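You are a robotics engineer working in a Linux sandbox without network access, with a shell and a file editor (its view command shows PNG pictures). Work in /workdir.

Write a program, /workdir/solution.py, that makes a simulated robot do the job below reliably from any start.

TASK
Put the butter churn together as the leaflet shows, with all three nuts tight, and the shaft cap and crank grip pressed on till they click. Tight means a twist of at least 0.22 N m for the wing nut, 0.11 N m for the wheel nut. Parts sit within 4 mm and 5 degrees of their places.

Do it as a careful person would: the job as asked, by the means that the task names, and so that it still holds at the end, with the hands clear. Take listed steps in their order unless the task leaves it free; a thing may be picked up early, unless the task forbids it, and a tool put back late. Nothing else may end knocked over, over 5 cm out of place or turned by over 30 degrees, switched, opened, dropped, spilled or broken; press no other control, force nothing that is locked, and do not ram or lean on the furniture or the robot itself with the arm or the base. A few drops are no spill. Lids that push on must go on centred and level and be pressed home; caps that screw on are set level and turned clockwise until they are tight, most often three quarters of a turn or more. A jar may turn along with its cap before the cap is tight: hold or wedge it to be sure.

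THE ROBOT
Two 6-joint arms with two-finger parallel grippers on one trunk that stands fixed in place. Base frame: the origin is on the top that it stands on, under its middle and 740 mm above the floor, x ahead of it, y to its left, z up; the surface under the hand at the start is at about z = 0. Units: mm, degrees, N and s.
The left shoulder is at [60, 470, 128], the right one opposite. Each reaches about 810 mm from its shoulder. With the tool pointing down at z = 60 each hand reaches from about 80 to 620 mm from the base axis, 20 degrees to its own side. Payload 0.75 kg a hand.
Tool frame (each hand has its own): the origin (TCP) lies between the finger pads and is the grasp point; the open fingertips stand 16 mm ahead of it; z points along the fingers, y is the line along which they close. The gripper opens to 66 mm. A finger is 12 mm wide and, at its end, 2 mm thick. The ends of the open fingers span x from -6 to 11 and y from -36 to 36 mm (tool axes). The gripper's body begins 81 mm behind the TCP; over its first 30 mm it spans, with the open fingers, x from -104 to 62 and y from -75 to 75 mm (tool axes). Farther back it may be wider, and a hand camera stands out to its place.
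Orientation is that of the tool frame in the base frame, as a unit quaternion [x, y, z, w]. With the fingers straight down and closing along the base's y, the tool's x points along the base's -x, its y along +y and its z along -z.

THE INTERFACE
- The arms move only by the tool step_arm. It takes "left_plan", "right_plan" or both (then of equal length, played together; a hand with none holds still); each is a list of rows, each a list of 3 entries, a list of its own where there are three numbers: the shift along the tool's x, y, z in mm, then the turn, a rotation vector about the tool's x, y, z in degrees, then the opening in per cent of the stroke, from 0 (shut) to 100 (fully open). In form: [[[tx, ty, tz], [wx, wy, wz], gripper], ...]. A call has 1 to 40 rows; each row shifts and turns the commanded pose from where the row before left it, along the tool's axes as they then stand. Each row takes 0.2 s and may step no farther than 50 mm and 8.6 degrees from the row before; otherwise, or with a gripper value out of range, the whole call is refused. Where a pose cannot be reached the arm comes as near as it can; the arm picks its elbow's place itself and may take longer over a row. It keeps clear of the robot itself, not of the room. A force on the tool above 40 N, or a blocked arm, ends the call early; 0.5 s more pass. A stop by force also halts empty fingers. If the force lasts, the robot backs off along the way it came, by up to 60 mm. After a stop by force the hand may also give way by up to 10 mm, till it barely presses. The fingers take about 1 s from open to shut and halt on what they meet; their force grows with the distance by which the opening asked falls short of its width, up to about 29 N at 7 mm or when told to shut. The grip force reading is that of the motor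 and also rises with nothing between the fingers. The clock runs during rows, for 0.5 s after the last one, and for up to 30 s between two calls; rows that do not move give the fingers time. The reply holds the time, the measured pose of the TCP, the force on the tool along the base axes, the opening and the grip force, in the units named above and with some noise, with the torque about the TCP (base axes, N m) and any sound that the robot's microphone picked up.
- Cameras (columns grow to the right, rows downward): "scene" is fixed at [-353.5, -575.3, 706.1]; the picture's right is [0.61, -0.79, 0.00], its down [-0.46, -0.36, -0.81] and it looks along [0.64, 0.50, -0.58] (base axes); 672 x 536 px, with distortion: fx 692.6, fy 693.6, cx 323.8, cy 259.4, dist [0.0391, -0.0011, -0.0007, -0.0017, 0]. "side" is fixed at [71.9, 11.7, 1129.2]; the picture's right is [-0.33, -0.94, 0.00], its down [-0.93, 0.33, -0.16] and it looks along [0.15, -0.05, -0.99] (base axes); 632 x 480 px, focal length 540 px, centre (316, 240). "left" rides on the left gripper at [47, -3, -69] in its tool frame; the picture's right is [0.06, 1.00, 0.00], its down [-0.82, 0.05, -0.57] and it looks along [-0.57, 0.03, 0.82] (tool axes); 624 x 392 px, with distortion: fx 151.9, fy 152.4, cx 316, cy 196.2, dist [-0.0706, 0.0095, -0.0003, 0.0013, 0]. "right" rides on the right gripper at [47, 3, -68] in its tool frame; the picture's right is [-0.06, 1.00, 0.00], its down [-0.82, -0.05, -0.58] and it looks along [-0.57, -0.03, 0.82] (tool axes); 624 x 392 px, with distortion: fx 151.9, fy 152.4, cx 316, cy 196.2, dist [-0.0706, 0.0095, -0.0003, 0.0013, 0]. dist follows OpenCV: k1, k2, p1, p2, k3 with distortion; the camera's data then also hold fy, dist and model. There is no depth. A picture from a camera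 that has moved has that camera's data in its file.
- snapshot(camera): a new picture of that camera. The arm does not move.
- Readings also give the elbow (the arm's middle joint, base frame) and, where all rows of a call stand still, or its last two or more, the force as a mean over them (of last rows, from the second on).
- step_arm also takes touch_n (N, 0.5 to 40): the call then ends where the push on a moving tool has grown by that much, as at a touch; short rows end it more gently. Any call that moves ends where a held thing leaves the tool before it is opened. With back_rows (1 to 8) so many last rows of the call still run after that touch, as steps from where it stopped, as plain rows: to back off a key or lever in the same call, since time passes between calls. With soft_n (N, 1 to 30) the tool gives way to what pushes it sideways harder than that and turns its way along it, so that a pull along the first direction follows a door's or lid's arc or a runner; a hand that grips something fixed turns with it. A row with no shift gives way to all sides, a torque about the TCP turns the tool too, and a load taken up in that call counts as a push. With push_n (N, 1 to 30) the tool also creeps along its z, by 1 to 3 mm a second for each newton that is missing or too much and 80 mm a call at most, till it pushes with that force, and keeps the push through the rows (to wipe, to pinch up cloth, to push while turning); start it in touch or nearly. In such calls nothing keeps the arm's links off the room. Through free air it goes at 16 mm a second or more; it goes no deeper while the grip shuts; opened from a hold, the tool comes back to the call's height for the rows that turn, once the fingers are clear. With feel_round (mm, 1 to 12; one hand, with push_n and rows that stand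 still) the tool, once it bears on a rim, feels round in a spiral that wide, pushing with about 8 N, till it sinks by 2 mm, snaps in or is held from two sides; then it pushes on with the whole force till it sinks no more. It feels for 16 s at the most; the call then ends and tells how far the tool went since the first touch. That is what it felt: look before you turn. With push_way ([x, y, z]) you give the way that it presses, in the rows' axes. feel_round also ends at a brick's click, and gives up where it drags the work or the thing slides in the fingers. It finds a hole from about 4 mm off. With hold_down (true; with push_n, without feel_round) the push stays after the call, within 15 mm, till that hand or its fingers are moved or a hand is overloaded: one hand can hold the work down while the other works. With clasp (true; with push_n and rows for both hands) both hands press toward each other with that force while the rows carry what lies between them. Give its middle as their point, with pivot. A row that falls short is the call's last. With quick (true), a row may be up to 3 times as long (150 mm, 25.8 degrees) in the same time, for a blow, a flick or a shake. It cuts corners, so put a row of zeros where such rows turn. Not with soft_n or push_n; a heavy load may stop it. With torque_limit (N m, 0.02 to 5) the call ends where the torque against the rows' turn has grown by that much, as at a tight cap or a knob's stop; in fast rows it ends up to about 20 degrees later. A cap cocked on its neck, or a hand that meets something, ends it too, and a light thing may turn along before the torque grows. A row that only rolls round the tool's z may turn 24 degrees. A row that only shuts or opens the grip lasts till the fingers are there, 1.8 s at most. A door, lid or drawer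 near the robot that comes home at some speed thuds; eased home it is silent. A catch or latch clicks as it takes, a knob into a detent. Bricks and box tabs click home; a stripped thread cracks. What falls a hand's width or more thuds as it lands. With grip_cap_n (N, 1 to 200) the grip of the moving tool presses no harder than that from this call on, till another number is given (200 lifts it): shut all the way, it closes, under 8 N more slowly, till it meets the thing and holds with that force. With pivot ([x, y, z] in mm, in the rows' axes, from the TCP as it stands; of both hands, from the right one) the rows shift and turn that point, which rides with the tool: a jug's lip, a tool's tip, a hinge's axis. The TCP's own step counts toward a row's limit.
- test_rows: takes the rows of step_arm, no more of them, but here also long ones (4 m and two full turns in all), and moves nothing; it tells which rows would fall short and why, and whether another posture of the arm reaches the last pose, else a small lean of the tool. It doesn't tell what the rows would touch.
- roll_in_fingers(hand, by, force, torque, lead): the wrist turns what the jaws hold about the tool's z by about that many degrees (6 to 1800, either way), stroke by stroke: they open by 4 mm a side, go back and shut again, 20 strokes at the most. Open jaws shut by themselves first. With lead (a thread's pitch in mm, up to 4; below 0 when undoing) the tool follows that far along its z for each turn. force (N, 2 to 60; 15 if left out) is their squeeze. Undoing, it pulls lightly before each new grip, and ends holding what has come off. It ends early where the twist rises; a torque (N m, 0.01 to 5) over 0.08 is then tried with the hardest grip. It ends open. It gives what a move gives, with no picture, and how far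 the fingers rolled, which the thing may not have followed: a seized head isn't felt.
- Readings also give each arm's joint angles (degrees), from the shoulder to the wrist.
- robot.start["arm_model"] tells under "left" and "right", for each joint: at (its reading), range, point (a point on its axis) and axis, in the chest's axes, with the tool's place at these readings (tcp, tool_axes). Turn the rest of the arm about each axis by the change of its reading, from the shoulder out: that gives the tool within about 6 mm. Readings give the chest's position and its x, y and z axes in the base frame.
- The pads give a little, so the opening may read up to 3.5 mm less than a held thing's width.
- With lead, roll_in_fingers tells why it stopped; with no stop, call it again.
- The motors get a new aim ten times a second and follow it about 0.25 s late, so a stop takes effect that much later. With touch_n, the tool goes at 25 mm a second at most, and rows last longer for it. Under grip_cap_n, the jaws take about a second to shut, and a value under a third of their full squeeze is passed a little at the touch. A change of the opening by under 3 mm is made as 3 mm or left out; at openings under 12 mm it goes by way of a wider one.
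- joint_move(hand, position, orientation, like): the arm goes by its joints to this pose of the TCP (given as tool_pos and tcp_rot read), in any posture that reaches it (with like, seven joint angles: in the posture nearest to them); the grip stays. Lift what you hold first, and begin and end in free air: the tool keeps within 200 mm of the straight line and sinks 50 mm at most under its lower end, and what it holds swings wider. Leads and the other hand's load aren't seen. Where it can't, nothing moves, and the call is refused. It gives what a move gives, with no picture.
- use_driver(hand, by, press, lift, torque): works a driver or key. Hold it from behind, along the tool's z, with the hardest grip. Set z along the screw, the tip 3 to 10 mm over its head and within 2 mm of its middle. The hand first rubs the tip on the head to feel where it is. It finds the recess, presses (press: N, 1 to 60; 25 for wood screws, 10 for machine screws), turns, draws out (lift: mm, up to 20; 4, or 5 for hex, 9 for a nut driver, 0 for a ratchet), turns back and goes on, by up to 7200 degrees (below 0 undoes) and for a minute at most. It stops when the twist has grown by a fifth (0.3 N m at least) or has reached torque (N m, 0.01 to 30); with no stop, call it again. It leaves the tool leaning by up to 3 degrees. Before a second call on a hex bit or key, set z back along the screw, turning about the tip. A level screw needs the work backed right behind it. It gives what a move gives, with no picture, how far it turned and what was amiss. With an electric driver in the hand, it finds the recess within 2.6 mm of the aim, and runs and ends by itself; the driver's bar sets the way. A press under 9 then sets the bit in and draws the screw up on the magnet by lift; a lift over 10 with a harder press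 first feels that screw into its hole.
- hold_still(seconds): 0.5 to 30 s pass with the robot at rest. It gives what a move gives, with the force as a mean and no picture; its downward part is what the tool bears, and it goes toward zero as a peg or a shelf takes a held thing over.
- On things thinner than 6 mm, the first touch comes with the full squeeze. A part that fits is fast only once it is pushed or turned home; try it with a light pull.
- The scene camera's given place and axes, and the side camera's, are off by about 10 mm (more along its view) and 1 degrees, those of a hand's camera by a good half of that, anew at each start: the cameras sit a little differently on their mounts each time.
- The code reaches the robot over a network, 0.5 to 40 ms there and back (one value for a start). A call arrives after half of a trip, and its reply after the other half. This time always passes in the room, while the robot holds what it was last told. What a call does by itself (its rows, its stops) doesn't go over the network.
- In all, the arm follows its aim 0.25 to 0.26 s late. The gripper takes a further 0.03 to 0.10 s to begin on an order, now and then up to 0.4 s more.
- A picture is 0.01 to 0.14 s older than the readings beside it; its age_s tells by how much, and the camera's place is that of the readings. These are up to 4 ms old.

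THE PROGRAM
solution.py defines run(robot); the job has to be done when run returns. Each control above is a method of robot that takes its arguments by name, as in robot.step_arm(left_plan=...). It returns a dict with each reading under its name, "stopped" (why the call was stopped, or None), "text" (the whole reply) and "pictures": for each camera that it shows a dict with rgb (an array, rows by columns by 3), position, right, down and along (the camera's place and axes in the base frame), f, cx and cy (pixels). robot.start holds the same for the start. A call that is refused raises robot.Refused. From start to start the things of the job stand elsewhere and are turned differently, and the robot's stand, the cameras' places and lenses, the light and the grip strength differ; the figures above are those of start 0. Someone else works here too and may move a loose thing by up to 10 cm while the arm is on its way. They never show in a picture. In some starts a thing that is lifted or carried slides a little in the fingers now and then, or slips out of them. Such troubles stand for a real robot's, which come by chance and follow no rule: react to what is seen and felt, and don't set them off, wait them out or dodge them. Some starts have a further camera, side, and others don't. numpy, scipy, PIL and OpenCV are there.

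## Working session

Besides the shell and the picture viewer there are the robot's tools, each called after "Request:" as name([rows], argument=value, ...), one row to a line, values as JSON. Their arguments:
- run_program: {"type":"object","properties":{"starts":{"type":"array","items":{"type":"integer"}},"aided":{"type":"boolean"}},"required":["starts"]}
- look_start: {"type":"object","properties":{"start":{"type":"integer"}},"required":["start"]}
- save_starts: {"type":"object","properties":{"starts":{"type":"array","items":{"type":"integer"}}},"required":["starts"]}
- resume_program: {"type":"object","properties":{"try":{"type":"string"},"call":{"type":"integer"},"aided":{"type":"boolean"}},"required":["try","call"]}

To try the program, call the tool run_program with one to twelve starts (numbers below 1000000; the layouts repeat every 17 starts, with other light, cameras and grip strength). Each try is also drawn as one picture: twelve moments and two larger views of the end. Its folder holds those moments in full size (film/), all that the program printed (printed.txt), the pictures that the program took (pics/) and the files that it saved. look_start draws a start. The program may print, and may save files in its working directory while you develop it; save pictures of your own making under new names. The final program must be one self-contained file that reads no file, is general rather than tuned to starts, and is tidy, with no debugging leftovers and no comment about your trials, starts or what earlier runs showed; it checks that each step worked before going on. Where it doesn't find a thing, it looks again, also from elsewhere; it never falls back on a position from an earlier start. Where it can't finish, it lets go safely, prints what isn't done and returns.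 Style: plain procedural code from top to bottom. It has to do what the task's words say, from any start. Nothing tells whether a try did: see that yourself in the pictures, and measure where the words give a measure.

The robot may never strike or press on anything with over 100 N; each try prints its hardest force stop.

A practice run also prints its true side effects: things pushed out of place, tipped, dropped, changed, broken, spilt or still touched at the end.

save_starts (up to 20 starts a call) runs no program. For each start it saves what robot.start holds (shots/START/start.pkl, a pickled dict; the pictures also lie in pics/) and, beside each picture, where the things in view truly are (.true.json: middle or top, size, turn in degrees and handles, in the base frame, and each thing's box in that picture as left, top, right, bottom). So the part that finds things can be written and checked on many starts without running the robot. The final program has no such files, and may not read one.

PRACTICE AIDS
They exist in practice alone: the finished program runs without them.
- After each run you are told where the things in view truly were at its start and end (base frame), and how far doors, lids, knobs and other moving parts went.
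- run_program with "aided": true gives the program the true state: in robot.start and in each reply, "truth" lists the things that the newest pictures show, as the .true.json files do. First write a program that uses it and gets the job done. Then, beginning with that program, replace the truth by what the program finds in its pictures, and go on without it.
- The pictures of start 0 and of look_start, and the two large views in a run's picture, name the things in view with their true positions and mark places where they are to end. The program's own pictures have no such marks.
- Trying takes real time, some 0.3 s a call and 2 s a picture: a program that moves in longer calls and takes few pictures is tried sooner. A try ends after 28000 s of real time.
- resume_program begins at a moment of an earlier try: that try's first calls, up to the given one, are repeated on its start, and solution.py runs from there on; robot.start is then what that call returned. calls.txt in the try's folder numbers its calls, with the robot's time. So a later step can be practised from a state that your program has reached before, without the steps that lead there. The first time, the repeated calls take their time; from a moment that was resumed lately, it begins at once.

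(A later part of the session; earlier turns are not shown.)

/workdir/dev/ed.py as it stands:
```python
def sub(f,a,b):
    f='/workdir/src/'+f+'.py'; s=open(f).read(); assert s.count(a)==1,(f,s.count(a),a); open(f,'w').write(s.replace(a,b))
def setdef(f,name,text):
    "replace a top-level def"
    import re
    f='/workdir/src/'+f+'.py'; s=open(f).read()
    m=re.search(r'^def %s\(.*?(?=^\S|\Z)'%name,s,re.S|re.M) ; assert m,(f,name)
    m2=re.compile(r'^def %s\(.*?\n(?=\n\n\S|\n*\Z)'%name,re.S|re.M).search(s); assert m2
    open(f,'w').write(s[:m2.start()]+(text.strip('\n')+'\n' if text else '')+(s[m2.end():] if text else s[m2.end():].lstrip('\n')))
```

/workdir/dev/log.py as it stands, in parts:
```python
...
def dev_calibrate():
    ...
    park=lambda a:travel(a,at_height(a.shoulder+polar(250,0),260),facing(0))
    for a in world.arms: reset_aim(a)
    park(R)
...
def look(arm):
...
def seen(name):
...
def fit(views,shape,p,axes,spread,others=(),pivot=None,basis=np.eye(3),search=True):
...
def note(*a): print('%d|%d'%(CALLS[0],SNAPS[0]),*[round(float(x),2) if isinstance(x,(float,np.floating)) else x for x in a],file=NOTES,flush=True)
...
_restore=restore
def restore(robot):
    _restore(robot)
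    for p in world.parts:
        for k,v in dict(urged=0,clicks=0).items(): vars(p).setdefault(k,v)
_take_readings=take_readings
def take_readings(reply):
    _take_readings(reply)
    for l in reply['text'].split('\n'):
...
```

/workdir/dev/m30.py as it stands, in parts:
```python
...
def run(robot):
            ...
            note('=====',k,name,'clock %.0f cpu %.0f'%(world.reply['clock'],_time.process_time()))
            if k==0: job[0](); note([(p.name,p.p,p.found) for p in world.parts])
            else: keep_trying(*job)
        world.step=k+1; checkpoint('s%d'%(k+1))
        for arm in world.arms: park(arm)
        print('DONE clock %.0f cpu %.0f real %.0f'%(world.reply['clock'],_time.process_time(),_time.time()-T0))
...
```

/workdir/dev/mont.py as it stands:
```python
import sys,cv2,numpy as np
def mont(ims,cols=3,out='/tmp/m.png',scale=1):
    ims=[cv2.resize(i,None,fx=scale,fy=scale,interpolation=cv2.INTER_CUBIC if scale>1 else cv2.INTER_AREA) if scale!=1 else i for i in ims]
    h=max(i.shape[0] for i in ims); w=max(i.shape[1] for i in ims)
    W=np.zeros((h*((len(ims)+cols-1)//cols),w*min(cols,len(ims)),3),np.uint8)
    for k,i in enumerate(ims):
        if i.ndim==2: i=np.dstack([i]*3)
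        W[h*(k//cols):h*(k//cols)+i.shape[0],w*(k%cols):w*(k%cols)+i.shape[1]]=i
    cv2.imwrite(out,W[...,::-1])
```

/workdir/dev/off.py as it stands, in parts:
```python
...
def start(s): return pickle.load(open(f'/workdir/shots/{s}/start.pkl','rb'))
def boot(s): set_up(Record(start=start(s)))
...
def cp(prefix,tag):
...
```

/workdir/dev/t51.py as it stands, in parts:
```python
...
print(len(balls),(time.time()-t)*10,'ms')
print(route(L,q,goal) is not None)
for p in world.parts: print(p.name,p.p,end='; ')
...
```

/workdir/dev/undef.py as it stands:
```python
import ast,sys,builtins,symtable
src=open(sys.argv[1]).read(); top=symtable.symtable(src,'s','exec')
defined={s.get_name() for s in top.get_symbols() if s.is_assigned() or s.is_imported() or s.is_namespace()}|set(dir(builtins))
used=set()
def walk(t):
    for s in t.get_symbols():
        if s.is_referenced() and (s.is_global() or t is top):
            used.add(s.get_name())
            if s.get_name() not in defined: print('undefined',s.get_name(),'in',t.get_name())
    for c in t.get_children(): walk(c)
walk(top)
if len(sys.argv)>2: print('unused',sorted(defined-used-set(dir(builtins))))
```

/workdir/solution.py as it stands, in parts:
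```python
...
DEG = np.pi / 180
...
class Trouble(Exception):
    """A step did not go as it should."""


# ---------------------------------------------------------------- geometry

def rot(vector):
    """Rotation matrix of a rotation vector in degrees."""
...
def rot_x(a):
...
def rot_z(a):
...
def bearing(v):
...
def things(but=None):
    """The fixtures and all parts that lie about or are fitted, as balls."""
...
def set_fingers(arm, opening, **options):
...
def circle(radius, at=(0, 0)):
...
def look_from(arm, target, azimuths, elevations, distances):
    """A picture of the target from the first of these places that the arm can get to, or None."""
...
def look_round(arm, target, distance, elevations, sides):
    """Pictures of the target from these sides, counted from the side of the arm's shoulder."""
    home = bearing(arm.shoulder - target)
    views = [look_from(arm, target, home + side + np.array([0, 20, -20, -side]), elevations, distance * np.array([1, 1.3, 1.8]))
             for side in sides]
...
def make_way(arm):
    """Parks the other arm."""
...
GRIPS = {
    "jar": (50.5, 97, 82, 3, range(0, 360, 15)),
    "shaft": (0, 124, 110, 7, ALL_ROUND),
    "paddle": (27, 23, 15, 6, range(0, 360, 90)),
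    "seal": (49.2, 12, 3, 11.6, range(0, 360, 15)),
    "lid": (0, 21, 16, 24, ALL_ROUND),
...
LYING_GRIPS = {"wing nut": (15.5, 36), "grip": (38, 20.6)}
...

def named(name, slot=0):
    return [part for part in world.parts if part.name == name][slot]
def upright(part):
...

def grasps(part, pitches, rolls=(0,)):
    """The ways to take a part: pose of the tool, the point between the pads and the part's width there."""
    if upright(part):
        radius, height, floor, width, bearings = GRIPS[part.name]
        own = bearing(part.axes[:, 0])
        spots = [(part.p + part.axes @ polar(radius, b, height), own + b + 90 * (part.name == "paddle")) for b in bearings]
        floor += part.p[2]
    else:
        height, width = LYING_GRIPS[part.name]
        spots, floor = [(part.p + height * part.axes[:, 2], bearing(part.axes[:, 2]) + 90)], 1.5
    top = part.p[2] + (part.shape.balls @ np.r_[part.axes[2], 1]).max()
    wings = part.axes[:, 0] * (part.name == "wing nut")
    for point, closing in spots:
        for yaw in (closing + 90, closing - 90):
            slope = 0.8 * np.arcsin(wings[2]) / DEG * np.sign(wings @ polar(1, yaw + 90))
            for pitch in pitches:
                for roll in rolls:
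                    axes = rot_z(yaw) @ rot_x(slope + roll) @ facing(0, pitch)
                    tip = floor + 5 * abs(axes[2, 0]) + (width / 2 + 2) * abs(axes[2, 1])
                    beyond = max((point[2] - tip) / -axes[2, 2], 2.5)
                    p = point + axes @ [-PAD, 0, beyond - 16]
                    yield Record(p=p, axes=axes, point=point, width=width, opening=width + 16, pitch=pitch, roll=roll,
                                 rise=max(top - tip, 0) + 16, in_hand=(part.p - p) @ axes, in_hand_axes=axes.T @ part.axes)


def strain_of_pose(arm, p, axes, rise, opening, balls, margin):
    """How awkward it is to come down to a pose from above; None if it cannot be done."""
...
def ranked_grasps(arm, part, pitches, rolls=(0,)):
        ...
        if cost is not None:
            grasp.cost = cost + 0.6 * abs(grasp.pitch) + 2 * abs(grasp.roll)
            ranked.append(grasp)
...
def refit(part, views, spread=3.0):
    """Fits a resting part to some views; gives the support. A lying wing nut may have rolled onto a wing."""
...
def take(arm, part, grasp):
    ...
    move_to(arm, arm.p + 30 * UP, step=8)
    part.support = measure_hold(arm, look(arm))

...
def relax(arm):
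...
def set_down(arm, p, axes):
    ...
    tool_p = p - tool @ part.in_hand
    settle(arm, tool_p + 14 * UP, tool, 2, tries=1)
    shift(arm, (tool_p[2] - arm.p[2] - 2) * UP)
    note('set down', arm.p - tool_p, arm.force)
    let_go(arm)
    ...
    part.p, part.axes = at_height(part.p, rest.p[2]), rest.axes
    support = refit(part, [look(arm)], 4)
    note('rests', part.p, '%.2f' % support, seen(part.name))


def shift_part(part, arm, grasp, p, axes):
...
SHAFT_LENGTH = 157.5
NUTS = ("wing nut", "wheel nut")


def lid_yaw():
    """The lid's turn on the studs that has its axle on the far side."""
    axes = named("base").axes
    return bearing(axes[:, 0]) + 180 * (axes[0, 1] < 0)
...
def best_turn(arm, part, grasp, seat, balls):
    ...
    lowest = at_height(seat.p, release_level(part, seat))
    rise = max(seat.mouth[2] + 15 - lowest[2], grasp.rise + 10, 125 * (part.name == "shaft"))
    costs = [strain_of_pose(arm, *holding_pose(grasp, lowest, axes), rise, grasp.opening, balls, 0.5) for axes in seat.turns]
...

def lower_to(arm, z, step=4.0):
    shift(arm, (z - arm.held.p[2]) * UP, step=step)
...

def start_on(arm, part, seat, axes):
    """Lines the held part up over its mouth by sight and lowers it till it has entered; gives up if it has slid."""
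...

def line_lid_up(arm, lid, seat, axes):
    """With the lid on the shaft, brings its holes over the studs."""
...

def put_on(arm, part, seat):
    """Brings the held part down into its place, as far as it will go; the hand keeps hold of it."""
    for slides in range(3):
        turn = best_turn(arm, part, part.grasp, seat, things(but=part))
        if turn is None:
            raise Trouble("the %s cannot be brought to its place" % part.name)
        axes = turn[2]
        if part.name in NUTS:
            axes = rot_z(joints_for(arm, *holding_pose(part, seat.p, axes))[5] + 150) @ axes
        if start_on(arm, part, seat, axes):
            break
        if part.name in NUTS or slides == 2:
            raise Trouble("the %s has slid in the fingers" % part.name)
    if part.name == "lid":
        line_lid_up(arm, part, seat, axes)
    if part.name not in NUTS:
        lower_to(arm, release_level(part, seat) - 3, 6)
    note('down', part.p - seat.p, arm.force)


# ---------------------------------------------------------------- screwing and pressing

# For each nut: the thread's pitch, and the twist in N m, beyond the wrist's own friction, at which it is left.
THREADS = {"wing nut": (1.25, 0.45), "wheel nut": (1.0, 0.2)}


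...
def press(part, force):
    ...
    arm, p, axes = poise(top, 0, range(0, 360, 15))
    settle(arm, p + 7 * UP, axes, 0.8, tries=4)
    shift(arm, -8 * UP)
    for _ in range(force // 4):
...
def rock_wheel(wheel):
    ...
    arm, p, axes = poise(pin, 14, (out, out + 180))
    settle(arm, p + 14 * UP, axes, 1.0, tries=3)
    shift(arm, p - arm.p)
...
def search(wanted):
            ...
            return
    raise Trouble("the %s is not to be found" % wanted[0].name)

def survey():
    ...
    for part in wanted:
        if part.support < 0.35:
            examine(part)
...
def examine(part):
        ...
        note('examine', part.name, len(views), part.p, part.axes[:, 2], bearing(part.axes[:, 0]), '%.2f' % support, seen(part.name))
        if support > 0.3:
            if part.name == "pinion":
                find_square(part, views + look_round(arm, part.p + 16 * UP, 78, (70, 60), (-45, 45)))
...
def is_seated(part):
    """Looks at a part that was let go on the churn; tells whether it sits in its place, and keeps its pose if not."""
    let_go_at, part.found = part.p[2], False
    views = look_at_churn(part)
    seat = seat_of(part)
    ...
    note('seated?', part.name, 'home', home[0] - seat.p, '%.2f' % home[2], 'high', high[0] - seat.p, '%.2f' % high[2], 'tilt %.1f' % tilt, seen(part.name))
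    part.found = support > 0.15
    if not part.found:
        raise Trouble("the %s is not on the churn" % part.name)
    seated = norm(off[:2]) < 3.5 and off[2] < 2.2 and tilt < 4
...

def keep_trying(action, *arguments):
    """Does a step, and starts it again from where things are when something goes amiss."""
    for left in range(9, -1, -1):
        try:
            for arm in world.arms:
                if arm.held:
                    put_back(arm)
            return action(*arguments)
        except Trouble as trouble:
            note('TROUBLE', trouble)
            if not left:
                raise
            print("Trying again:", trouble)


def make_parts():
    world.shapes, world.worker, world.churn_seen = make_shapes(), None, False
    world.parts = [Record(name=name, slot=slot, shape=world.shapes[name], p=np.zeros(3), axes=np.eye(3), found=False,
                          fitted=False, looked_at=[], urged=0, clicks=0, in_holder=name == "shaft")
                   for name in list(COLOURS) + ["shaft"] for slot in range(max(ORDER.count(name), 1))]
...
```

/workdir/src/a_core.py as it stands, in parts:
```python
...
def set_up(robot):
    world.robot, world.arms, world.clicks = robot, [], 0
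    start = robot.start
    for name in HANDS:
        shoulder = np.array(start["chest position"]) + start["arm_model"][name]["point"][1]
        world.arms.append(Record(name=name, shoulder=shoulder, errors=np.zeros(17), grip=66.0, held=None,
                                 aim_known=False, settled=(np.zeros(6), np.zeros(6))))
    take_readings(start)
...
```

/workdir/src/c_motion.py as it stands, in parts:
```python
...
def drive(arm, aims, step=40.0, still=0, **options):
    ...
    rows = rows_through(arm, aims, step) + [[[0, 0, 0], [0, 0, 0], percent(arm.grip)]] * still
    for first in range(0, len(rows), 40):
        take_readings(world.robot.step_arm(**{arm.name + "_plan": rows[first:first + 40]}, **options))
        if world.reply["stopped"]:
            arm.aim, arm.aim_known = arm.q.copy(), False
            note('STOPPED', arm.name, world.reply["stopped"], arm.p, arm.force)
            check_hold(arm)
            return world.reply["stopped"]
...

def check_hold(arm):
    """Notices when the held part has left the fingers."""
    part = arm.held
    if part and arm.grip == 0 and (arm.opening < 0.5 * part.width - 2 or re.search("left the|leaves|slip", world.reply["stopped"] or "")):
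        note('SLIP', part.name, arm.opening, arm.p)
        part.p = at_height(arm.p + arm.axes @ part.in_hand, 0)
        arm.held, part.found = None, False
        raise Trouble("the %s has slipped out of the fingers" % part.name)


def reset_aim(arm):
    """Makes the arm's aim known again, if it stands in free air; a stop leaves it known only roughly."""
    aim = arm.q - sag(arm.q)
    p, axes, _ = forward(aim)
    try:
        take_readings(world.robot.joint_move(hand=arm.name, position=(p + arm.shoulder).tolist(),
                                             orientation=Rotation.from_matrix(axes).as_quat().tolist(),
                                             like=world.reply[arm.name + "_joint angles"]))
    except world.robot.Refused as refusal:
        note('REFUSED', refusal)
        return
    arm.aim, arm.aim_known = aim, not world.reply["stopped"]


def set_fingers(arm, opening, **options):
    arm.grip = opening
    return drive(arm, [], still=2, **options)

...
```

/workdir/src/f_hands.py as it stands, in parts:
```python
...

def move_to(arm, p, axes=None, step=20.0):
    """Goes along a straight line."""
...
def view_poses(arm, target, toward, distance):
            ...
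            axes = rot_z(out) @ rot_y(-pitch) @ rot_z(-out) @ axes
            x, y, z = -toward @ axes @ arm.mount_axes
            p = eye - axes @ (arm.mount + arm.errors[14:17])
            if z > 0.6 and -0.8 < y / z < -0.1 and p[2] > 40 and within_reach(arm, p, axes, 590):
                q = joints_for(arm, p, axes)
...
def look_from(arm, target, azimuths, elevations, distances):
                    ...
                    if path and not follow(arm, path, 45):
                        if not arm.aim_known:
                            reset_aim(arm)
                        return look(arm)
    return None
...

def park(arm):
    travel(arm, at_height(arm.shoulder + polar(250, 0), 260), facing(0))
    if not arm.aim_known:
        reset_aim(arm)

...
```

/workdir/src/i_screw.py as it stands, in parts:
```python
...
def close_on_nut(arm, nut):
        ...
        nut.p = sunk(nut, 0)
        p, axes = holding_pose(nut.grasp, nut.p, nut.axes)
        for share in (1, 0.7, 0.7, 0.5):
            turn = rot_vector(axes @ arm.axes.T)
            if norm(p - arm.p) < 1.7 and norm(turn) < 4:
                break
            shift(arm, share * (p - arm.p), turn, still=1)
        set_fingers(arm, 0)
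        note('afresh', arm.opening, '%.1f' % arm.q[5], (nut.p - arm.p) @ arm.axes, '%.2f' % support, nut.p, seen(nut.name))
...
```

```bash
cd /workdir; cat runs/03[6-9]*/notes.txt runs/040*/notes.txt | grep " examine " | python3 -c "
import sys,re,collections
d=collections.defaultdict(list)
for l in sys.stdin:
    m=re.search(r'examine ([a-z ]+) \d.* (-?\d\.\d\d) <',l)
    if m: d[m[1]].append(float(m[2]))
for k,v in d.items(): print(k,len(v),sorted(v)[:14],max(v))
"; cat runs/03[6-9]*/notes.txt runs/040*/notes.txt | grep " hover " | python3 -c "
import sys,re,collections
d=collections.defaultdict(list)
for l in sys.stdin:
    m=re.search(r'hover ([a-z ]+) (left|right) \S+ (\S+)',l)
    if m: d[m[1]].append(float(m[3]))
for k,v in d.items(): print(k,len(v),sorted(v)[:14],max(v))
"
```

```text
base 33 [0.48, 0.49, 0.49, 0.5, 0.5, 0.53, 0.54, 0.55, 0.55, 0.57, 0.57, 0.57, 0.58, 0.58] 0.7
grip 8 [0.03, 0.65, 0.68, 0.74, 0.75, 0.76, 0.86, 0.92] 0.92
pinion 3 [0.46, 0.46, 0.46] 0.46
cap 4 [0.43, 0.6, 0.75, 0.76] 0.76
jar 62 [0.03, 0.24, 0.24, 0.24, 0.25, 0.25, 0.25, 0.25, 0.25, 0.25, 0.25, 0.25, 0.25, 0.25] 0.43
shaft 10 [0.45, 0.45, 0.49, 0.5, 0.51, 0.53, 0.54, 0.56, 0.58, 0.58] 0.58
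paddle 15 [0.64, 0.65, 0.65, 0.65, 0.66, 0.66, 0.69, 0.7, 0.71, 0.71, 0.71, 0.71, 0.73, 0.73] 0.77
seal 8 [0.87, 0.87, 0.88, 0.92, 0.93, 0.94, 0.94, 0.95] 0.95
lid 10 [0.03, 0.62, 0.7, 0.71, 0.72, 0.74, 0.76, 0.76, 0.76, 0.77] 0.77
wing nut 61 [0.02, 0.08, 0.1, 0.3, 0.32, 0.47, 0.48, 0.51, 0.52, 0.53, 0.53, 0.54, 0.54, 0.54] 0.66
cork 3 [0.73, 0.76, 0.77] 0.77
spacer 1 [0.77] 0.77
wheel 1 [0.37] 0.37
wheel nut 3 [0.45, 0.47, 0.52] 0.52
grip 7 [0.61, 0.69, 0.71, 0.75, 0.76, 0.8, 0.86] 0.86
pinion 3 [0.45, 0.52, 0.55] 0.55
cap 4 [0.81, 0.81, 0.85, 0.86] 0.86
jar 24 [0.33, 0.34, 0.34, 0.34, 0.35, 0.36, 0.36, 0.36, 0.36, 0.37, 0.37, 0.37, 0.39, 0.4] 0.55
shaft 10 [0.48, 0.5, 0.5, 0.5, 0.53, 0.54, 0.55, 0.59, 0.59, 0.66] 0.66
paddle 15 [0.69, 0.72, 0.73, 0.75, 0.76, 0.76, 0.77, 0.77, 0.79, 0.79, 0.8, 0.8, 0.81, 0.81] 0.82
seal 8 [0.87, 0.87, 0.9, 0.91, 0.92, 0.92, 0.93, 0.93] 0.93
lid 9 [0.06, 0.57, 0.71, 0.72, 0.72, 0.74, 0.76, 0.82, 0.83] 0.83
wing nut 47 [0.41, 0.51, 0.51, 0.53, 0.53, 0.53, 0.54, 0.55, 0.56, 0.56, 0.56, 0.56, 0.57, 0.57] 0.69
cork 3 [0.74, 0.79, 0.83] 0.83
spacer 1 [0.65] 0.65
wheel 1 [0.59] 0.59
wheel nut 2 [0.53, 0.54] 0.54
```

```bash
cd /workdir; cat > /tmp/e1.py <<'EOF'
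exec(open('/workdir/dev/ed.py').read())
# --- aim bookkeeping
sub('a_core','aim_known=False, settled=(np.zeros(6), np.zeros(6))))','rows=np.inf, settled=(np.zeros(6), np.zeros(6))))')
sub('a_core','''    world.robot, world.arms, world.clicks = robot, [], 0
''','''    world.robot, world.arms, world.clicks = robot, [], 0
    world.dice, world.setbacks = np.random.default_rng(0), 0
''')
sub('c_motion','''    for first in range(0, len(rows), 40):
''','''    arm.rows += len(rows)
    for first in range(0, len(rows), 40):
''')
sub('c_motion','arm.aim, arm.aim_known = arm.q.copy(), False','arm.aim, arm.rows = arm.q.copy(), np.inf')
setdef('c_motion','reset_aim','''
def reset_aim(arm):
    """Makes the aim of an arm in free air known again: a stop, or a long run of rows, leaves it known only roughly."""
    if arm.rows < 200:
        return
    aim = arm.q - sag(arm.q)
    p, axes, _ = forward(aim)
    try:
        take_readings(world.robot.joint_move(hand=arm.name, position=(p + arm.shoulder).tolist(),
                                             orientation=Rotation.from_matrix(axes).as_quat().tolist(),
                                             like=world.reply[arm.name + "_joint angles"]))
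    except world.robot.Refused as refusal:
        note('REFUSED', refusal)
        return
    arm.aim, arm.rows, arm.settled = aim, np.inf if world.reply["stopped"] else 0, (arm.q, np.zeros(6))
    check_hold(arm)
''')
setdef('c_motion','check_hold','''
def check_hold(arm):
    """Notices when the held part has left the fingers."""
    part = arm.held
    if part and arm.grip == 0 and (arm.opening < 0.5 * part.width - 2 or re.search("left the|leaves|slip", world.reply["stopped"] or "")):
        note('SLIP', part.name, arm.opening, arm.p, 'base', named("base").p, seen(part.name))
        part.p, part.found, part.dropped = arm.p + arm.axes @ part.in_hand, False, True
        arm.held = None
        raise Trouble("the %s has slipped out of the fingers" % part.name)
''')
setdef('c_motion','travel','''
def detour(arm, goal):
    """A way to some joint angles by a station somewhere in the open, or None."""
    balls, load = obstacles(arm), load_balls(arm)
    for _ in range(150):
        q = world.dice.uniform(np.minimum(arm.q, goal) - 25, np.maximum(arm.q, goal) + 25)
        p, axes = true_pose(arm, q)
        if p[2] > 150 and within_reach(arm, p, axes) and clearance(arm, q, balls, load=load) > 20:
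            out = route(arm, arm.q, q, 10)
            onward = out and route(arm, q, goal, 10)
            if onward:
                note('detour', p)
                return out + onward
    return None


def travel(arm, p, axes):
    """Goes to a pose round the obstacles."""
    goal = joints_for(arm, p, axes)
    path = route(arm, arm.q, goal) or route(arm, arm.q, goal, margin=7) or detour(arm, goal)
    if path is None:
        raise Trouble("no clear way for the %s arm" % arm.name)
    if follow(arm, path, 45):
        raise Trouble(world.reply["stopped"])
    reset_aim(arm)
''')
setdef('f_hands','settle','''
def settle(arm, p, axes, tolerance=0.5, points=np.zeros((1, 3)), back=16, tries=6):
    """Comes down to a pose again and again along the same way, till some points of the tool are in place within tolerance.

    Each joint then rests on the same side of its friction, and stays there when the tool goes on downward."""
    if not within_reach(arm, p, axes, 604, 3):
        raise Trouble("the %s arm does not reach there" % arm.name)
    goal = joints_for(arm, p, axes)
    above = np.where(SWINGING, 0, joints_for(arm, p + back * UP, axes) - goal)
    retreat = np.where(SWINGING, 1.0, np.copysign(np.maximum(abs(above), 2 * SLACK + 0.5), above))
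    bias = arm.settled[1] * (norm(goal - arm.settled[0]) < 25)
    for gain in (0.9, 0.6, 0.5, 0.4, 0.4, 0.4)[:tries]:
        aim = goal - sag(goal) - SLACK * np.sign(retreat) + bias
        drive(arm, [aim + retreat, aim + retreat, aim + (above + retreat * ~SWINGING) / 2, aim + above / 2, aim], 6)
        bias = np.clip(bias + gain * (goal - arm.q), -5, 5)
        miss = arm.p - p + points @ (arm.axes - axes).T
        if norm(miss[:, :2]).max() < tolerance and abs(miss[0, 2]) < 1 + 2 * tolerance:
            break
    arm.settled, arm.level = (goal, bias), arm.p[2]
    return miss
''')
sub('f_hands','''def move_to(arm, p, axes=None, step=20.0):''','''def sink(arm, z, stride=5.0):
    """Lowers the settled tool to height z in strides, never leaning hard on what it meets; tells whether it got there."""
    while arm.p[2] > z + 0.7:
        lag = arm.p[2] - arm.level
        if lag > 5.5:
            return False
        by = min(stride, arm.p[2] - z, stride + 2 - lag)
        arm.level -= by
        if shift(arm, -by * UP, step=3):
            return False
    return True


def edge_up(arm, p, axes):
    """Takes up what is left of the way to a pose in a few small shifts."""
    for share in (1, 0.7, 0.7, 0.5):
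        turn = rot_vector(axes @ arm.axes.T)
        if norm(p - arm.p) < 1.7 and norm(turn) < 4:
            break
        shift(arm, share * (p - arm.p), turn, still=1)


def move_to(arm, p, axes=None, step=20.0):''')
sub('i_screw','''        p, axes = holding_pose(nut.grasp, nut.p, nut.axes)
        for share in (1, 0.7, 0.7, 0.5):
            turn = rot_vector(axes @ arm.axes.T)
            if norm(p - arm.p) < 1.7 and norm(turn) < 4:
                break
            shift(arm, share * (p - arm.p), turn, still=1)
''','''        edge_up(arm, *holding_pose(nut.grasp, nut.p, nut.axes))
''')
sub('f_hands','''            x, y, z = -toward @ axes @ arm.mount_axes
''','''            _, y, z = -toward @ axes @ arm.mount_axes
            _, top_y, top_z = (0.35 * UP - toward) @ axes @ arm.mount_axes
''')
sub('f_hands','if z > 0.6 and -0.8 < y / z < -0.1 and p[2] > 40','if z > 0.6 and -0.8 < y / z < -0.1 and -1.2 < top_y / top_z < -0.05 and p[2] > 40')
sub('f_hands','''                        if not arm.aim_known:
                            reset_aim(arm)
''','''                        reset_aim(arm)
''')
setdef('f_hands','park','''
def park(arm):
    travel(arm, at_height(arm.shoulder + polar(250, 0), 260), facing(0))
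''')
EOF
python3 /tmp/e1.py; grep -n "aim_known" src/*.py dev/log.py; python3 - <<'EOF'
exec(open('/workdir/dev/off.py').read())
boot(0); a=world.arms[0]
# where is the gripper in the picture: columns by rows
import numpy as np
v=make_view(a,start(0)['pictures']['left']); 
for o in (0,20,66):
    v.opening=o
    for name,pt in (('tip',[PAD,o/2+1,16]),('tcp',[PAD,o/2+3,0]),('mid',[PAD+10,o/2+10,-30])): print(o,name,project(v,v.p+v.axes@np.array(pt)))
EOF
```

```text
src/h_seat.py:134:    arm.aim, arm.aim_known = arm.q.copy(), False
0 tip [317.55 175.97]
0 tcp [321.55 190.05]
0 mid [347.08 214.16]
20 tip [333.46 176.83]
20 tcp [339.96 190.98]
20 mid [375.44 215.29]
66 tip [369.24 178.87]
66 tcp [381.05 193.1 ]
66 mid [435.85 217.43]
```

View /workdir/start0/pics/000_left.png

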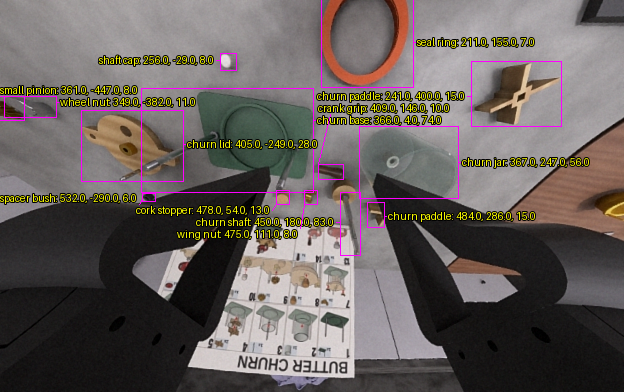

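```bash
cd /workdir; cat > /tmp/e2.py <<'EOF'
exec(open('/workdir/dev/ed.py').read())
sub('f_hands','-1.2 < top_y / top_z < -0.05','-1.2 < top_y / top_z < -0.1')
sub('f_hands','''    home = bearing(arm.shoulder - target)
''','''    home, arm.grip = bearing(arm.shoulder - target), 66.0
''')
# ---- fitting helpers
open('/workdir/src/e_fit.py','a').write('''

def evidence(view, shape, p, axes, support):
    """How many edge points of a fitted shape a view bears out."""
    return support * len(seen_edges(view, shape, p, axes)[0])


def edges_near(view, pixels, normals):
    return edge_misfits([(edge_maps(view), pixels, normals, np.zeros((len(pixels), 2, 6)))], 2)[:2]


def clear_edges(view, part):
    """Pixels and normals of those of a part's edges that a view shows clearly."""
    for _, pixels, normals, _ in edge_tracks([view], part.shape, part.p, part.axes, (), part.p, np.eye(3)):
        misfit, weight = edges_near(view, pixels, normals)
        clear = (weight > 0.7) & (abs(misfit) < 1)
        return (pixels + misfit[:, None] * normals)[clear], normals[clear]
    return np.zeros((0, 2)), np.zeros((0, 2))


def share_in_place(view, pixels, normals):
    """The share of some edges that a view still shows where they were, in the direction in which it is least."""
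    if len(pixels) < 12:
        return 0.0
    misfit, weight = edges_near(view, pixels, normals)
    pull = (normals @ circle(1)[:48:4].T) ** 4
    return ((((weight > 0.4) & (abs(misfit) < 0.7)) @ pull + 0.5) / (pull.sum(0) + 1)).min()
''')
sub('g_handle','''def named(name, slot=0):''','''# The least support by which a part counts as seen; glass, teeth and thin steel show their edges less clearly.
FAINT = {"jar": 0.18, "shaft": 0.2, "wheel": 0.18, "pinion": 0.24, "wing nut": 0.28, "wheel nut": 0.28}


def is_seen(part, support):
    return support > FAINT.get(part.name, 0.3)


def named(name, slot=0):''')
setdef('g_handle','grasps','''
def grasps(part, pitches, rolls=(0,)):
    """The ways to take a part: pose of the tool, the point between the pads and the part's width there."""
    if upright(part):
        radius, height, floor, width, bearings = GRIPS[part.name]
        own = bearing(part.axes[:, 0])
        spots = [(part.p + part.axes @ polar(radius, b, height), own + b + 90 * (part.name == "paddle")) for b in bearings]
        floor += part.p[2]
    else:
        height, width = LYING_GRIPS[part.name]
        spots, floor = [(part.p + height * part.axes[:, 2], bearing(part.axes[:, 2]) + 90)], 0.8
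    top = part.p[2] + (part.shape.balls @ np.r_[part.axes[2], 1]).max()
    wings = part.axes[:, 0] * (part.name == "wing nut")
    opening = width + (11 if width > 30 else 16)
    for point, closing in spots:
        for yaw in (closing + 90, closing - 90):
            slope = np.clip(0.7 * np.arcsin(wings[2]) / DEG, -20, 20) * np.sign(wings @ polar(1, yaw + 90))
            for pitch in pitches:
                for roll in rolls:
                    axes = rot_z(yaw) @ rot_x(slope + roll) @ facing(0, pitch)
                    tip = floor + 5 * abs(axes[2, 0]) + (opening / 2 + 2) * abs(axes[2, 1])
                    beyond = max((point[2] - tip) / -axes[2, 2], -1 if wings.any() else 2.5)
                    p = point + axes @ [-PAD, 0, beyond - 16]
                    yield Record(p=p, axes=axes, point=point, width=width, opening=opening, pitch=pitch, roll=roll,
                                 rise=max(top - tip, 0) + 16, in_hand=(part.p - p) @ axes, in_hand_axes=axes.T @ part.axes)
''')
sub('g_handle','grasp.cost = cost + 0.6 * abs(grasp.pitch) + 2 * abs(grasp.roll)','grasp.cost = cost + 0.6 * abs(grasp.pitch) + 2 * abs(grasp.roll) + world.dice.uniform(0, 4 * world.setbacks)')
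setdef('g_handle','take','''
def come_down_on(arm, part, grasp):
    """Brings the open fingers round a part, by sight."""
    p, axes = holding_pose(grasp, part.p, part.axes)
    travel(arm, p + (grasp.rise + 10) * UP, axes)
    views = [look(arm)]
    support = refit(part, views)
    note('hover', part.name, arm.name, grasp.pitch, '%.2f' % support)
    if not is_seen(part, support):
        raise Trouble("the %s is not where it was" % part.name)
    p, axes = holding_pose(grasp, part.p, part.axes)
    settle(arm, p + grasp.rise * UP, axes, 0.9, back=10, tries=3)
    sink(arm, p[2], 10)
    support = refit(part, views + [look(arm)], 1.5)
    p, axes = holding_pose(grasp, part.p, part.axes)
    note('at grasp', (arm.p - p) @ axes, '%.2f' % support)
    if not is_seen(part, support) or arm.p[2] > p[2] + 4:
        relax(arm)
        move_to(arm, arm.p + (grasp.rise + 10) * UP)
        raise Trouble("the fingers do not get round the %s" % part.name)
    if abs((p - arm.p) @ axes[:, 0]) > 2:
        edge_up(arm, at_height(p, arm.p[2]), axes)


def take(arm, part, grasp):
    """Takes a part with the grasp, as it lies now, and lifts it a little."""
    make_way(arm)
    set_fingers(arm, grasp.opening)
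    come_down_on(arm, part, grasp)
    set_fingers(arm, 0)
    note('shut', arm.opening, grasp.width)
    held = grasp.width - 6 < arm.opening < grasp.width + 4
    if held:
        arm.held, part.grasp, part.width = part, grasp, grasp.width
        part.in_hand, part.in_hand_axes = (part.p - arm.p) @ arm.axes, arm.axes.T @ part.axes
        part.pinch = (grasp.point - grasp.p) @ grasp.axes
        part.in_hand[1] = grasp.in_hand[1]
        view = look(arm)
        keep_hold(arm, view, fit_in_hand(view, part, [0.7, 1, 0.3, 0.7, 0.3, 3]))
        rest = part.p, part.axes
        move_to(arm, arm.p + 30 * UP, step=8)
        view = look(arm)
        if measure_hold(arm, view):
            behind = fit([view], part.shape, *rest, [1, 1, 0, 0, 0, 0])
            held = evidence(view, part.shape, *behind) < 1.05 * part.evidence
            note('stayed?', evidence(view, part.shape, *behind), part.evidence)
        if not held:
            arm.held, (part.p, part.axes) = None, rest
    if not held:
        set_fingers(arm, grasp.opening)
        move_to(arm, arm.p + (grasp.rise + 10) * UP)
        raise Trouble("the fingers have not got hold of the %s" % part.name)
    part.in_holder = False
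''')
setdef('g_handle','measure_hold','''
def fit_in_hand(view, part, spread):
    """Fits a held part to a view, with the spread given along the tool's axes."""
    turns = part.shape.period > 0 or part.name in ("jar", "seal") or not upright(part)
    return fit([view], part.shape, view.p + view.axes @ part.in_hand, view.axes @ part.in_hand_axes,
               np.r_[spread[:5], spread[5] * turns], (), view.p + view.axes @ part.pinch, view.axes)


def keep_hold(arm, view, fitted):
    """Takes a fit as the way the held part sits in the fingers, and remembers where the view shows its edges."""
    part = arm.held
    note('hold', part.name, (fitted[0] - view.p) @ view.axes - part.in_hand, rot_vector(view.axes.T @ fitted[1] @ part.in_hand_axes.T), fitted[2])
    part.p, part.axes, _ = fitted
    part.in_hand, part.in_hand_axes = (part.p - view.p) @ view.axes, view.axes.T @ part.axes
    part.edges, part.evidence = clear_edges(view, part), evidence(view, part.shape, *fitted)
    carry_along(arm)


def measure_hold(arm, view):
    """Finds anew how the held part sits in the fingers if its edges have moved in the picture; tells whether they have."""
    part = arm.held
    carry_along(arm)
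    share = share_in_place(view, *part.edges)
    note('in place', part.name, '%.2f' % share, len(part.edges[0]), seen(part.name))
    if share > 0.5:
        return False
    near = fit_in_hand(view, part, [1.5, 1.5, 1, 1, 1 if part.name == "shaft" else 2, 3])
    far = fit_in_hand(view, part, [3, 1.5, 2 + 0.05 * part.shape.height, 3, 22, 6])
    note('  near, far', evidence(view, part.shape, *near), evidence(view, part.shape, *far))
    keep_hold(arm, view, far if evidence(view, part.shape, *far) > 1.15 * evidence(view, part.shape, *near) else near)
    return True
''')
sub('g_handle','''    settle(arm, tool_p + 14 * UP, tool, 2, tries=1)
    shift(arm, (tool_p[2] - arm.p[2] - 2) * UP)
''','''    settle(arm, tool_p + 14 * UP, tool, 2, back=10, tries=1)
    sink(arm, tool_p[2] - 1.5, 8)
''')
sub('g_handle','''    support = refit(part, [look(arm)], 4)
    note('rests', part.p, '%.2f' % support, seen(part.name))
''','''    support = refit(part, [look(arm)], 4)
    part.dropped |= not is_seen(part, support)
    note('rests', part.p, '%.2f' % support, seen(part.name))
''')
sub('m_steps','fitted=False, looked_at=[],','fitted=False, dropped=False, looked_at=[],')
sub('k_find','        if support > 0.3:\n','        if is_seen(holder, support):\n')
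sub('k_find','if part.support < 0.35:','if not is_seen(part, part.support - 0.05):')
# ---- seating
sub('h_seat','rise = max(seat.mouth[2] + 15 - lowest[2], grasp.rise + 10, 125 * (part.name == "shaft"))','rise = max(seat.mouth[2] + 15 - lowest[2], grasp.rise + 10, {"jar": 150, "shaft": 125}.get(part.name, 0))')
setdef('h_seat','lower_to','''
def lower_to(arm, z):
    """Lowers the held part till its foot is at height z; tells whether it got there."""
    carry_along(arm)
    there = sink(arm, arm.p[2] - arm.held.p[2] + z)
    carry_along(arm)
    return there


def ease_down(arm, z, enough):
    """Lowers the held part toward height z, and twists it to and fro while it stalls above enough; tells whether it got past."""
    part = arm.held
    lower_to(arm, z)
    for side in (1, 1, 1, -1, -1, -1, -1, -1, -1, 1, 1, 1) if part.name in TWISTS else ():
        if part.p[2] < enough:
            break
        shift(arm, np.zeros(3), side * TWISTS[part.name] * UP, part.p)
        lower_to(arm, z)
        note('  twist', side, part.p[2] - enough, arm.force)
    return part.p[2] < enough
''')
sub('h_seat','arm.aim, arm.aim_known = arm.q.copy(), False','arm.aim, arm.rows, arm.level = arm.q.copy(), np.inf, arm.p[2]')
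sub('h_seat','''NUTS = ("wing nut", "wheel nut")
''','''NUTS = ("wing nut", "wheel nut")
# The steps in degrees by which parts that fit only in certain turns are twisted where they stall.
TWISTS = {"lid": 0.8, "paddle": 3, "pinion": 3.5, "wheel": 2.3}
# How far beside the place that was seen each further try is aimed, in the part's axes.
NUDGES = 1.2 * np.array([[0, 0, 0], [0, 0, 0], [1, 0, 0], [-1, 0, 0], [0, 1, 0], [0, -1, 0]])
''')
setdef('h_seat','start_on','''
def start_on(arm, part, seat, axes, mouth, guides, back=16):
    """Lines the held part up over a mouth by sight of some fitted parts, and lowers it till it has entered.

    Gives up at once, and tells so, if the part has slid in the fingers."""
    hover = mouth + 5 * UP
    holes = np.array([(0, 0, 0)] + (PLACES["wing nut"][1] if part.name == "lid" and back < 16 else []))
    for attempt, nudge in enumerate(NUDGES):
        settle(arm, *holding_pose(part, hover + 0.25 * back * UP, axes), 1.5, back=back, tries=2)
        view = look(arm)
        measure_hold(arm, view)
        if has_slid(part):
            move_to(arm, arm.p + 15 * UP)
            return False
        if part.name == "jar" and refit(Record(**vars(named("base")), stands_for=named("base")), [view], 1) < 0.2:
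            raise Trouble("the base is not where it was")
        off = gauge(view, guides)
        miss = settle(arm, *holding_pose(part, hover + off + axes @ nudge, axes), 0.5, part.in_hand + holes @ part.in_hand_axes.T, back)
        note('gauge', off, 'miss', miss.ravel(), seen(part.name))
        entered = max(mouth[2] - 3, seat.p[2] + 1.5 + 1.5 * (part.name == "cap"))
        if not ease_down(arm, max(mouth[2] - 6, seat.p[2] - 3), entered) and attempt % 2 and part.shape.radius < 25:
            feel_for_mouth(arm)
        note('entered', part.p - mouth, arm.force)
        if part.p[2] < entered:
            return True
        relax(arm)
        move_to(arm, arm.p + 0.75 * back * UP)
    raise Trouble("the %s does not go on" % part.name)
''')
setdef('h_seat','line_lid_up','')
setdef('h_seat','put_on','''
def put_on(arm, part, seat):
    """Brings the held part down into its place, as far as it will go; the hand keeps hold of it."""
    for slides in range(3):
        turn = best_turn(arm, part, part.grasp, seat, things(but=part))
        if turn is None:
            raise Trouble("the %s cannot be brought to its place" % part.name)
        axes = turn[2]
        if part.name in NUTS:
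            axes = rot_z(joints_for(arm, *holding_pose(part, seat.p, axes))[5] + 150) @ axes
        travel(arm, *holding_pose(part, seat.mouth + 20 * UP, axes))
        if start_on(arm, part, seat, axes, seat.mouth, landmarks(part)):
            break
        if part.shape.radius < 25 and part.name != "shaft" or slides == 2:
            raise Trouble("the %s has slid in the fingers" % part.name)
    if part.name == "lid":
        studs = seat.p + PLACES["lid"][2] * UP
        ease_down(arm, studs[2] + 7, studs[2] + 9)
        if not start_on(arm, part, seat, axes, studs, [named("base")], 8):
            raise Trouble("the lid has slid in the fingers")
    if part.name not in NUTS:
        level = release_level(part, seat)
        ease_down(arm, level - 3, level + 2.5)
    note('down', part.p - seat.p, arm.force)
''')
sub('i_screw','''    settle(arm, p + 7 * UP, axes, 0.8, tries=4)
''','''    settle(arm, p + 7 * UP, axes, 0.8, back=10, tries=4)
''')
sub('i_screw','settle(arm, p + 14 * UP, axes, 1.0, tries=3)','settle(arm, p + 14 * UP, axes, 1.0, back=10, tries=3)')
sub('m_steps','''    let_go_at, part.found = part.p[2], False
''','''    let_go_at = part.p[2]
''')
sub('m_steps','''    part.found = support > 0.15
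    if not part.found:
''','''    if not is_seen(part, support):
        part.found, part.dropped = False, True
''')
setdef('m_steps','keep_trying','''
def keep_trying(action, *arguments):
    """Does a step, and starts it again from where things are when something goes amiss."""
    lost = 0
    for world.setbacks in range(12):
        try:
            for arm in world.arms:
                if arm.held:
                    put_back(arm)
            return action(*arguments)
        except Trouble as trouble:
            note('TROUBLE', trouble)
            lost += isinstance(trouble, Missing)
            if world.setbacks == 11 or lost == 2:
                raise
            print("Trying again:", trouble)
''')
sub('a_core','''    """A step did not go as it should."""
''','''    """A step did not go as it should."""


class Missing(Trouble):
    """A part was looked for all over the table, in vain."""
''')
sub('k_find','raise Trouble("the %s is not to be found"','raise Missing("the %s is not to be found"')
EOF
python3 /tmp/e2.py; sed -i 's/dict(urged=0,clicks=0)/dict(urged=0,clicks=0,dropped=False)/' dev/log.py
python3 - <<'EOF'
s=open('/workdir/dev/log.py').read()
s=s.replace("""    _restore(robot)
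""","""    _restore(robot)
    vars(world).setdefault('dice',np.random.default_rng(0)); vars(world).setdefault('setbacks',0)
    for a in world.arms: vars(a).setdefault('rows',np.inf)
    if not hasattr(world.arms[0],'level'):
        for a in world.arms: a.settled=(np.zeros(6),np.zeros(6))
""")
open('/workdir/dev/log.py','w').write(s)
s=open('/workdir/dev/off.py').read()
s+="""    vars(world).setdefault('dice',np.random.default_rng(0)); vars(world).setdefault('setbacks',0)
    for p in world.parts: vars(p).setdefault('dropped',False)
"""
open('/workdir/dev/off.py','w').write(s)
s=open('/workdir/dev/m30.py').read()
s=s.replace("""            if k==0: job[0](); note([(p.name,p.p,p.found) for p in world.parts])
            else: keep_trying(*job)
""","""            keep_trying(*job)
            if k==0: note([(p.name,p.p,p.found) for p in world.parts])
""")
open('/workdir/dev/m30.py','w').write(s)
EOF
./build.sh dev/m30.py; python3 dev/undef.py solution.py; tail -c 600 src/e_fit.py; grep -n "\.support" src/*.py
```

```text
s_near(view, pixels, normals)
        clear = (weight > 0.7) & (abs(misfit) < 1)
        return (pixels + misfit[:, None] * normals)[clear], normals[clear]
    return np.zeros((0, 2)), np.zeros((0, 2))


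def share_in_place(view, pixels, normals):
    """The share of some edges that a view still shows where they were, in the direction in which it is least."""
    if len(pixels) < 12:
        return 0.0
    misfit, weight = edges_near(view, pixels, normals)
    pull = (normals @ circle(1)[:48:4].T) ** 4
    return ((((weight > 0.4) & (abs(misfit) < 0.7)) @ pull + 0.5) / (pull.sum(0) + 1)).min()
src/k_find.py:142:            guess.support = refit_either_way(guess, near, {"jar": 8, "paddle": 9, "wheel nut": 14}.get(part.name, 4))
src/k_find.py:143:            merit = guess.score + 2.5 * guess.support - 0.4 * sum(norm(guess.p - p) < 15 for p in part.looked_at)
src/k_find.py:144:            note('guess', part.name, guess.p, '%.2f %.2f' % (guess.score, guess.support), len(near))
src/k_find.py:145:            if guess.support > 0.2 and sample(free_cells(), map_pixels(middle(guess))) > 0.5:
src/k_find.py:151:            part.p, part.axes, part.support, part.found = guess.p, guess.axes, guess.support, True
src/k_find.py:203:        if not is_seen(part, part.support - 0.05):
```

```bash
cd /workdir; cat > /tmp/e3.py <<'EOF'
exec(open('/workdir/dev/ed.py').read())
sub('c_motion','''        part.p, part.found, part.dropped = arm.p + arm.axes @ part.in_hand, False, True
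        arm.held = None
''','''        carry_along(arm)
        arm.held, part.found, part.dropped = None, False, True
''')
setdef('k_find','examine','''
def stands_in_holder(shaft):
    """Fits the holder to pictures from close by, and the shaft in it; tells whether the shaft is there."""
    holder = named("holder")
    for _ in range(3):
        shaft.p, shaft.axes, shaft.found, shaft.in_holder = holder.p + 4 * UP, rot_z(bearing(shaft.axes[:, 0])), True, True
        arm = nearest_arm(holder.p)
        make_way(arm)
        views = look_round(arm, holder.p + 100 * UP, 145, (30, 45), (-40, 40))
        if is_seen(holder, refit(holder, views, 3)):
            shaft.p, shaft.axes, support = fit(views, shaft.shape, holder.p + 4 * UP, shaft.axes, [1, 1, 0, 1, 1, 30])
            note('examine shaft', len(views), shaft.p, '%.2f' % support, seen('shaft'))
            shaft.found = shaft.in_holder = is_seen(shaft, support)
            return shaft.found
        holder.looked_at.append(holder.p)
        search([holder])
    raise Trouble("the shaft's holder cannot be made out")


def examine(part):
    """Fits a loose part to pictures from close by; searches for it where it is gone."""
    where = part.p
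    if part.name == "shaft" and (part.in_holder or not part.found):
        if stands_in_holder(part):
            return
        part.p, part.dropped = where, True
    for _ in range(3):
        if not part.found:
            search([part])
        arm = nearest_arm(part.p)
        make_way(arm)
        views = look_round(arm, middle(part), 92 + 0.8 * part.shape.radius + 0.6 * part.shape.height, (55, 68, 42), (-35, 35))
        support = fit_closely(part, views)
        note('examine', part.name, len(views), part.p, part.axes[:, 2], bearing(part.axes[:, 0]), '%.2f' % support, seen(part.name))
        if is_seen(part, support):
            if part.name == "pinion" and upright(part):
                find_square(part, views + look_round(arm, part.p + 16 * UP, 78, (70, 60), (-45, 45)))
            return
        part.found = False
        part.looked_at.append(part.p)
    raise Trouble("the %s cannot be made out" % part.name)
''')
sub('k_find','''    for arm in world.arms:
        reset_aim(arm)
        rise(arm)
''','''    for arm in world.arms:
        arm.errors = np.zeros(17)
        reset_aim(arm)
        rise(arm)
''')
sub('m_steps','''def keep_trying(action, *arguments):''','''def empty_hands():
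    """Sets down what a hand still holds, and lifts fingers that have shut on nothing."""
    for arm in world.arms:
        if arm.held:
            put_back(arm)
        elif arm.grip == 0:
            follow(arm, raised(arm, arm.q, arm.p[2] + 40), 10)
            arm.grip = 20


def keep_trying(action, *arguments):''')
sub('m_steps','''            for arm in world.arms:
                if arm.held:
                    put_back(arm)
            return action''','''            empty_hands()
            return action''')
EOF
python3 /tmp/e3.py; cat > dev/t52.py <<'EOF'
exec(open('/workdir/dev/off.py').read())
for s in ('040_start35','040_start38','040_start40','040_start41','040_start43','039_start18'):
    for tag in ('s7','s13','s17'):
        try: cp(s,tag)
        except IndexError: continue
        arm=world.worker; arm.grip=66; base=named('base'); lid=named('lid').fitted
        target=at_height(base.p,160 if lid else 130); home=bearing(arm.shoulder-target); balls=obstacles(arm); out=[]
        for side in (-70,0,70):
            r=None
            for d in (105 if lid else 120)*np.array([1,1.3,1.8]):
                for az in home+side+np.array([0,20,-20,-side]):
                    for el in (32,45):
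                        for p,axes in view_poses(arm,target,polar(np.cos(el*DEG),az,np.sin(el*DEG)),d)[:5]:
                            if r is None and clearance(arm,joints_for(arm,p,axes),balls)>16: r=(round(d),round(az-home),el)
            out.append(r)
        print(s,tag,round(norm((base.p-arm.shoulder)[:2])),out)
EOF
python3 dev/t52.py; sed -i 's/^print(route(L,q,goal) is not None)/print(route(L,q,goal) is not None); t=time.time(); r=detour(L,goal); print(r is not None,time.time()-t); t=time.time(); r=detour(L,goal); print(r is not None,time.time()-t)/' dev/t51.py; python3 dev/t51.py | head -14 | tail -5; python3 dev/t50.py 2>&1 | head -3 | tail -1 | cut -c1-900
```

```text
040_start35 s7 449 [(120, -50, 32), (120, 0, 32), (120, 70, 45)]
040_start40 s7 452 [(120, -50, 32), (120, 0, 32), (120, 0, 32)]
040_start43 s7 446 [(120, -50, 32), (120, 0, 32), (120, 70, 45)]
039_start18 s13 464 [(105, -70, 45), (105, 0, 32), (105, 70, 45)]
039_start18 s17 464 [(105, -70, 45), (105, 0, 32), (105, 70, 45)]
   detour [225.9  298.77 407.98]
True 0.012016057968139648
   detour [152.1  429.58 234.88]
True 0.03894329071044922
base [226.54 -69.99   0.  ]; lid [ 438.19 -441.24    0.  ]; seal [ 17.28 198.89   0.  ]; wheel [ 631.29 -147.74    0.  ]; jar [227.6  -70.52  10.  ]; paddle [227.26 -70.53  47.  ]; paddle [227.62 -70.88  77.  ]; holder [124.87  94.6    0.  ]; grip [ 299.47 -226.07    7.5 ]; cork [ 111.55 -262.89    0.  ]; pinion [  36.49 -257.16    0.  ]; wing nut [  57.69 -180.64    7.79]; wing nut [ 264.37 -281.46    7.79]; spacer [ 394.98 -253.64    0.  ]; cap [ 284.18 -336.76    0.  ]; wheel nut [ 367.54 -132.45    0.  ]; shaft [228.02 -70.51  17.  ]; 
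[ 271.05 -310.56  100.11] 30
```

```bash
cd /workdir; cat > /tmp/e4.py <<'EOF'
exec(open('/workdir/dev/ed.py').read())
setdef('f_hands','look_round','''
def look_round(arm, target, distance, elevations, sides):
    """Pictures of the target from these sides, counted from the side of the arm's shoulder."""
    home, arm.grip = bearing(arm.shoulder - target), 66.0
    views = [look_from(arm, target, home + side + np.array([0, 20, -20]), elevations, distance * np.array([1, 1.3]))
             or look_from(arm, target, home + side * np.array([0.5, 1, 0]), (*elevations, 80), distance * np.array([1, 1.3, 1.8]))
             for side in sides]
    return [view for view in views if view]
''')
EOF
python3 /tmp/e4.py; sed -i '1s/.*/STOP=8/' dev/m30.py; ./build.sh dev/m30.py 040_start40 s7; python3 dev/undef.py solution.py
```

```text
resume 040_start40 call 308
```

Request:
resume_program(try="040_start40", call=308, aided=true)

```text
start 40: the program ran to its end; ended at 794 s after 116 calls; force stops 0; side effects: none; picture: runs/042_start40/film.png
truly, at the start (base frame, mm): churn base middle [280.0, 46.0, 74.0], turned -102.0 degrees; churn jar middle [217.0, 312.0, 56.0], turned -160.0 degrees; churn shaft middle [400.0, 230.0, 83.0], turned -90.0 degrees; churn paddle middle [524.0, 362.0, 15.0], turned 2.0 degrees; churn paddle middle [378.0, 546.0, 15.0], turned -142.0 degrees; seal ring middle [231.0, 497.0, 7.0], turned -160.0 degrees; churn lid middle [304.0, -165.0, 28.0], turned -90.0 degrees; small pinion middle [157.0, -138.0, 8.0], turned -92.0 degrees; spacer bush middle [421.0, -328.0, 6.0], turned -63.0 degrees; crank wheel middle [94.0, -300.0, 14.0], turned 32.0 degrees; cork stopper middle [143.0, 186.0, 13.0], turned 117.0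 degrees; wing nut middle [97.0, 69.0, 8.0], turned -164.0 degrees; wing nut middle [340.0, -335.0, 8.0], turned 39.0 degrees; shaft cap middle [444.0, 123.0, 8.0], turned 149.0 degrees; wheel nut middle [547.0, -219.0, 11.0], turned 82.0 degrees; crank grip middle [425.0, -1.0, 10.0], turned -159.0 degrees
truly, at the end (base frame, mm): churn base middle [273.0, 66.0, 74.0], turned -95.0 degrees; churn jar middle [274.0, 64.0, 66.0], turned 171.0 degrees; churn shaft middle [273.0, 64.0, 96.0], turned -107.0 degrees; churn paddle middle [274.0, 64.0, 62.0], turned -17.0 degrees; churn paddle middle [274.0, 65.0, 92.0], turned 73.0 degrees; seal ring middle [273.0, 65.0, 118.0], turned -146.0 degrees; churn lid middle [277.0, 65.0, 152.0], turned -96.0 degrees; small pinion middle [157.0, -138.0, 8.0], turned -92.0 degrees; spacer bush middle [421.0, -328.0, 6.0], turned -63.0 degrees; crank wheel middle [94.0, -300.0, 14.0], turned 32.0 degrees; cork stopper middle [143.0, 186.0, 13.0], turned 117.0 degrees; wing nut middle [97.0, 69.0, 8.0], turned -164.0 degrees; wing nut middle [340.0, -335.0, 8.0], turned 39.0 degrees; shaft cap middle [444.0, 123.0, 8.0], turned 149.0 degrees; wheel nut middle [547.0, -219.0, 11.0], turned 82.0 degrees; crank grip middle [70.0, 161.0, 10.0], turned -34.0 degrees
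Trying again: the fingers do not get round the lid
Trying again: the fingers do not get round the lid
DONE clock 794 cpu 9 real 309
```

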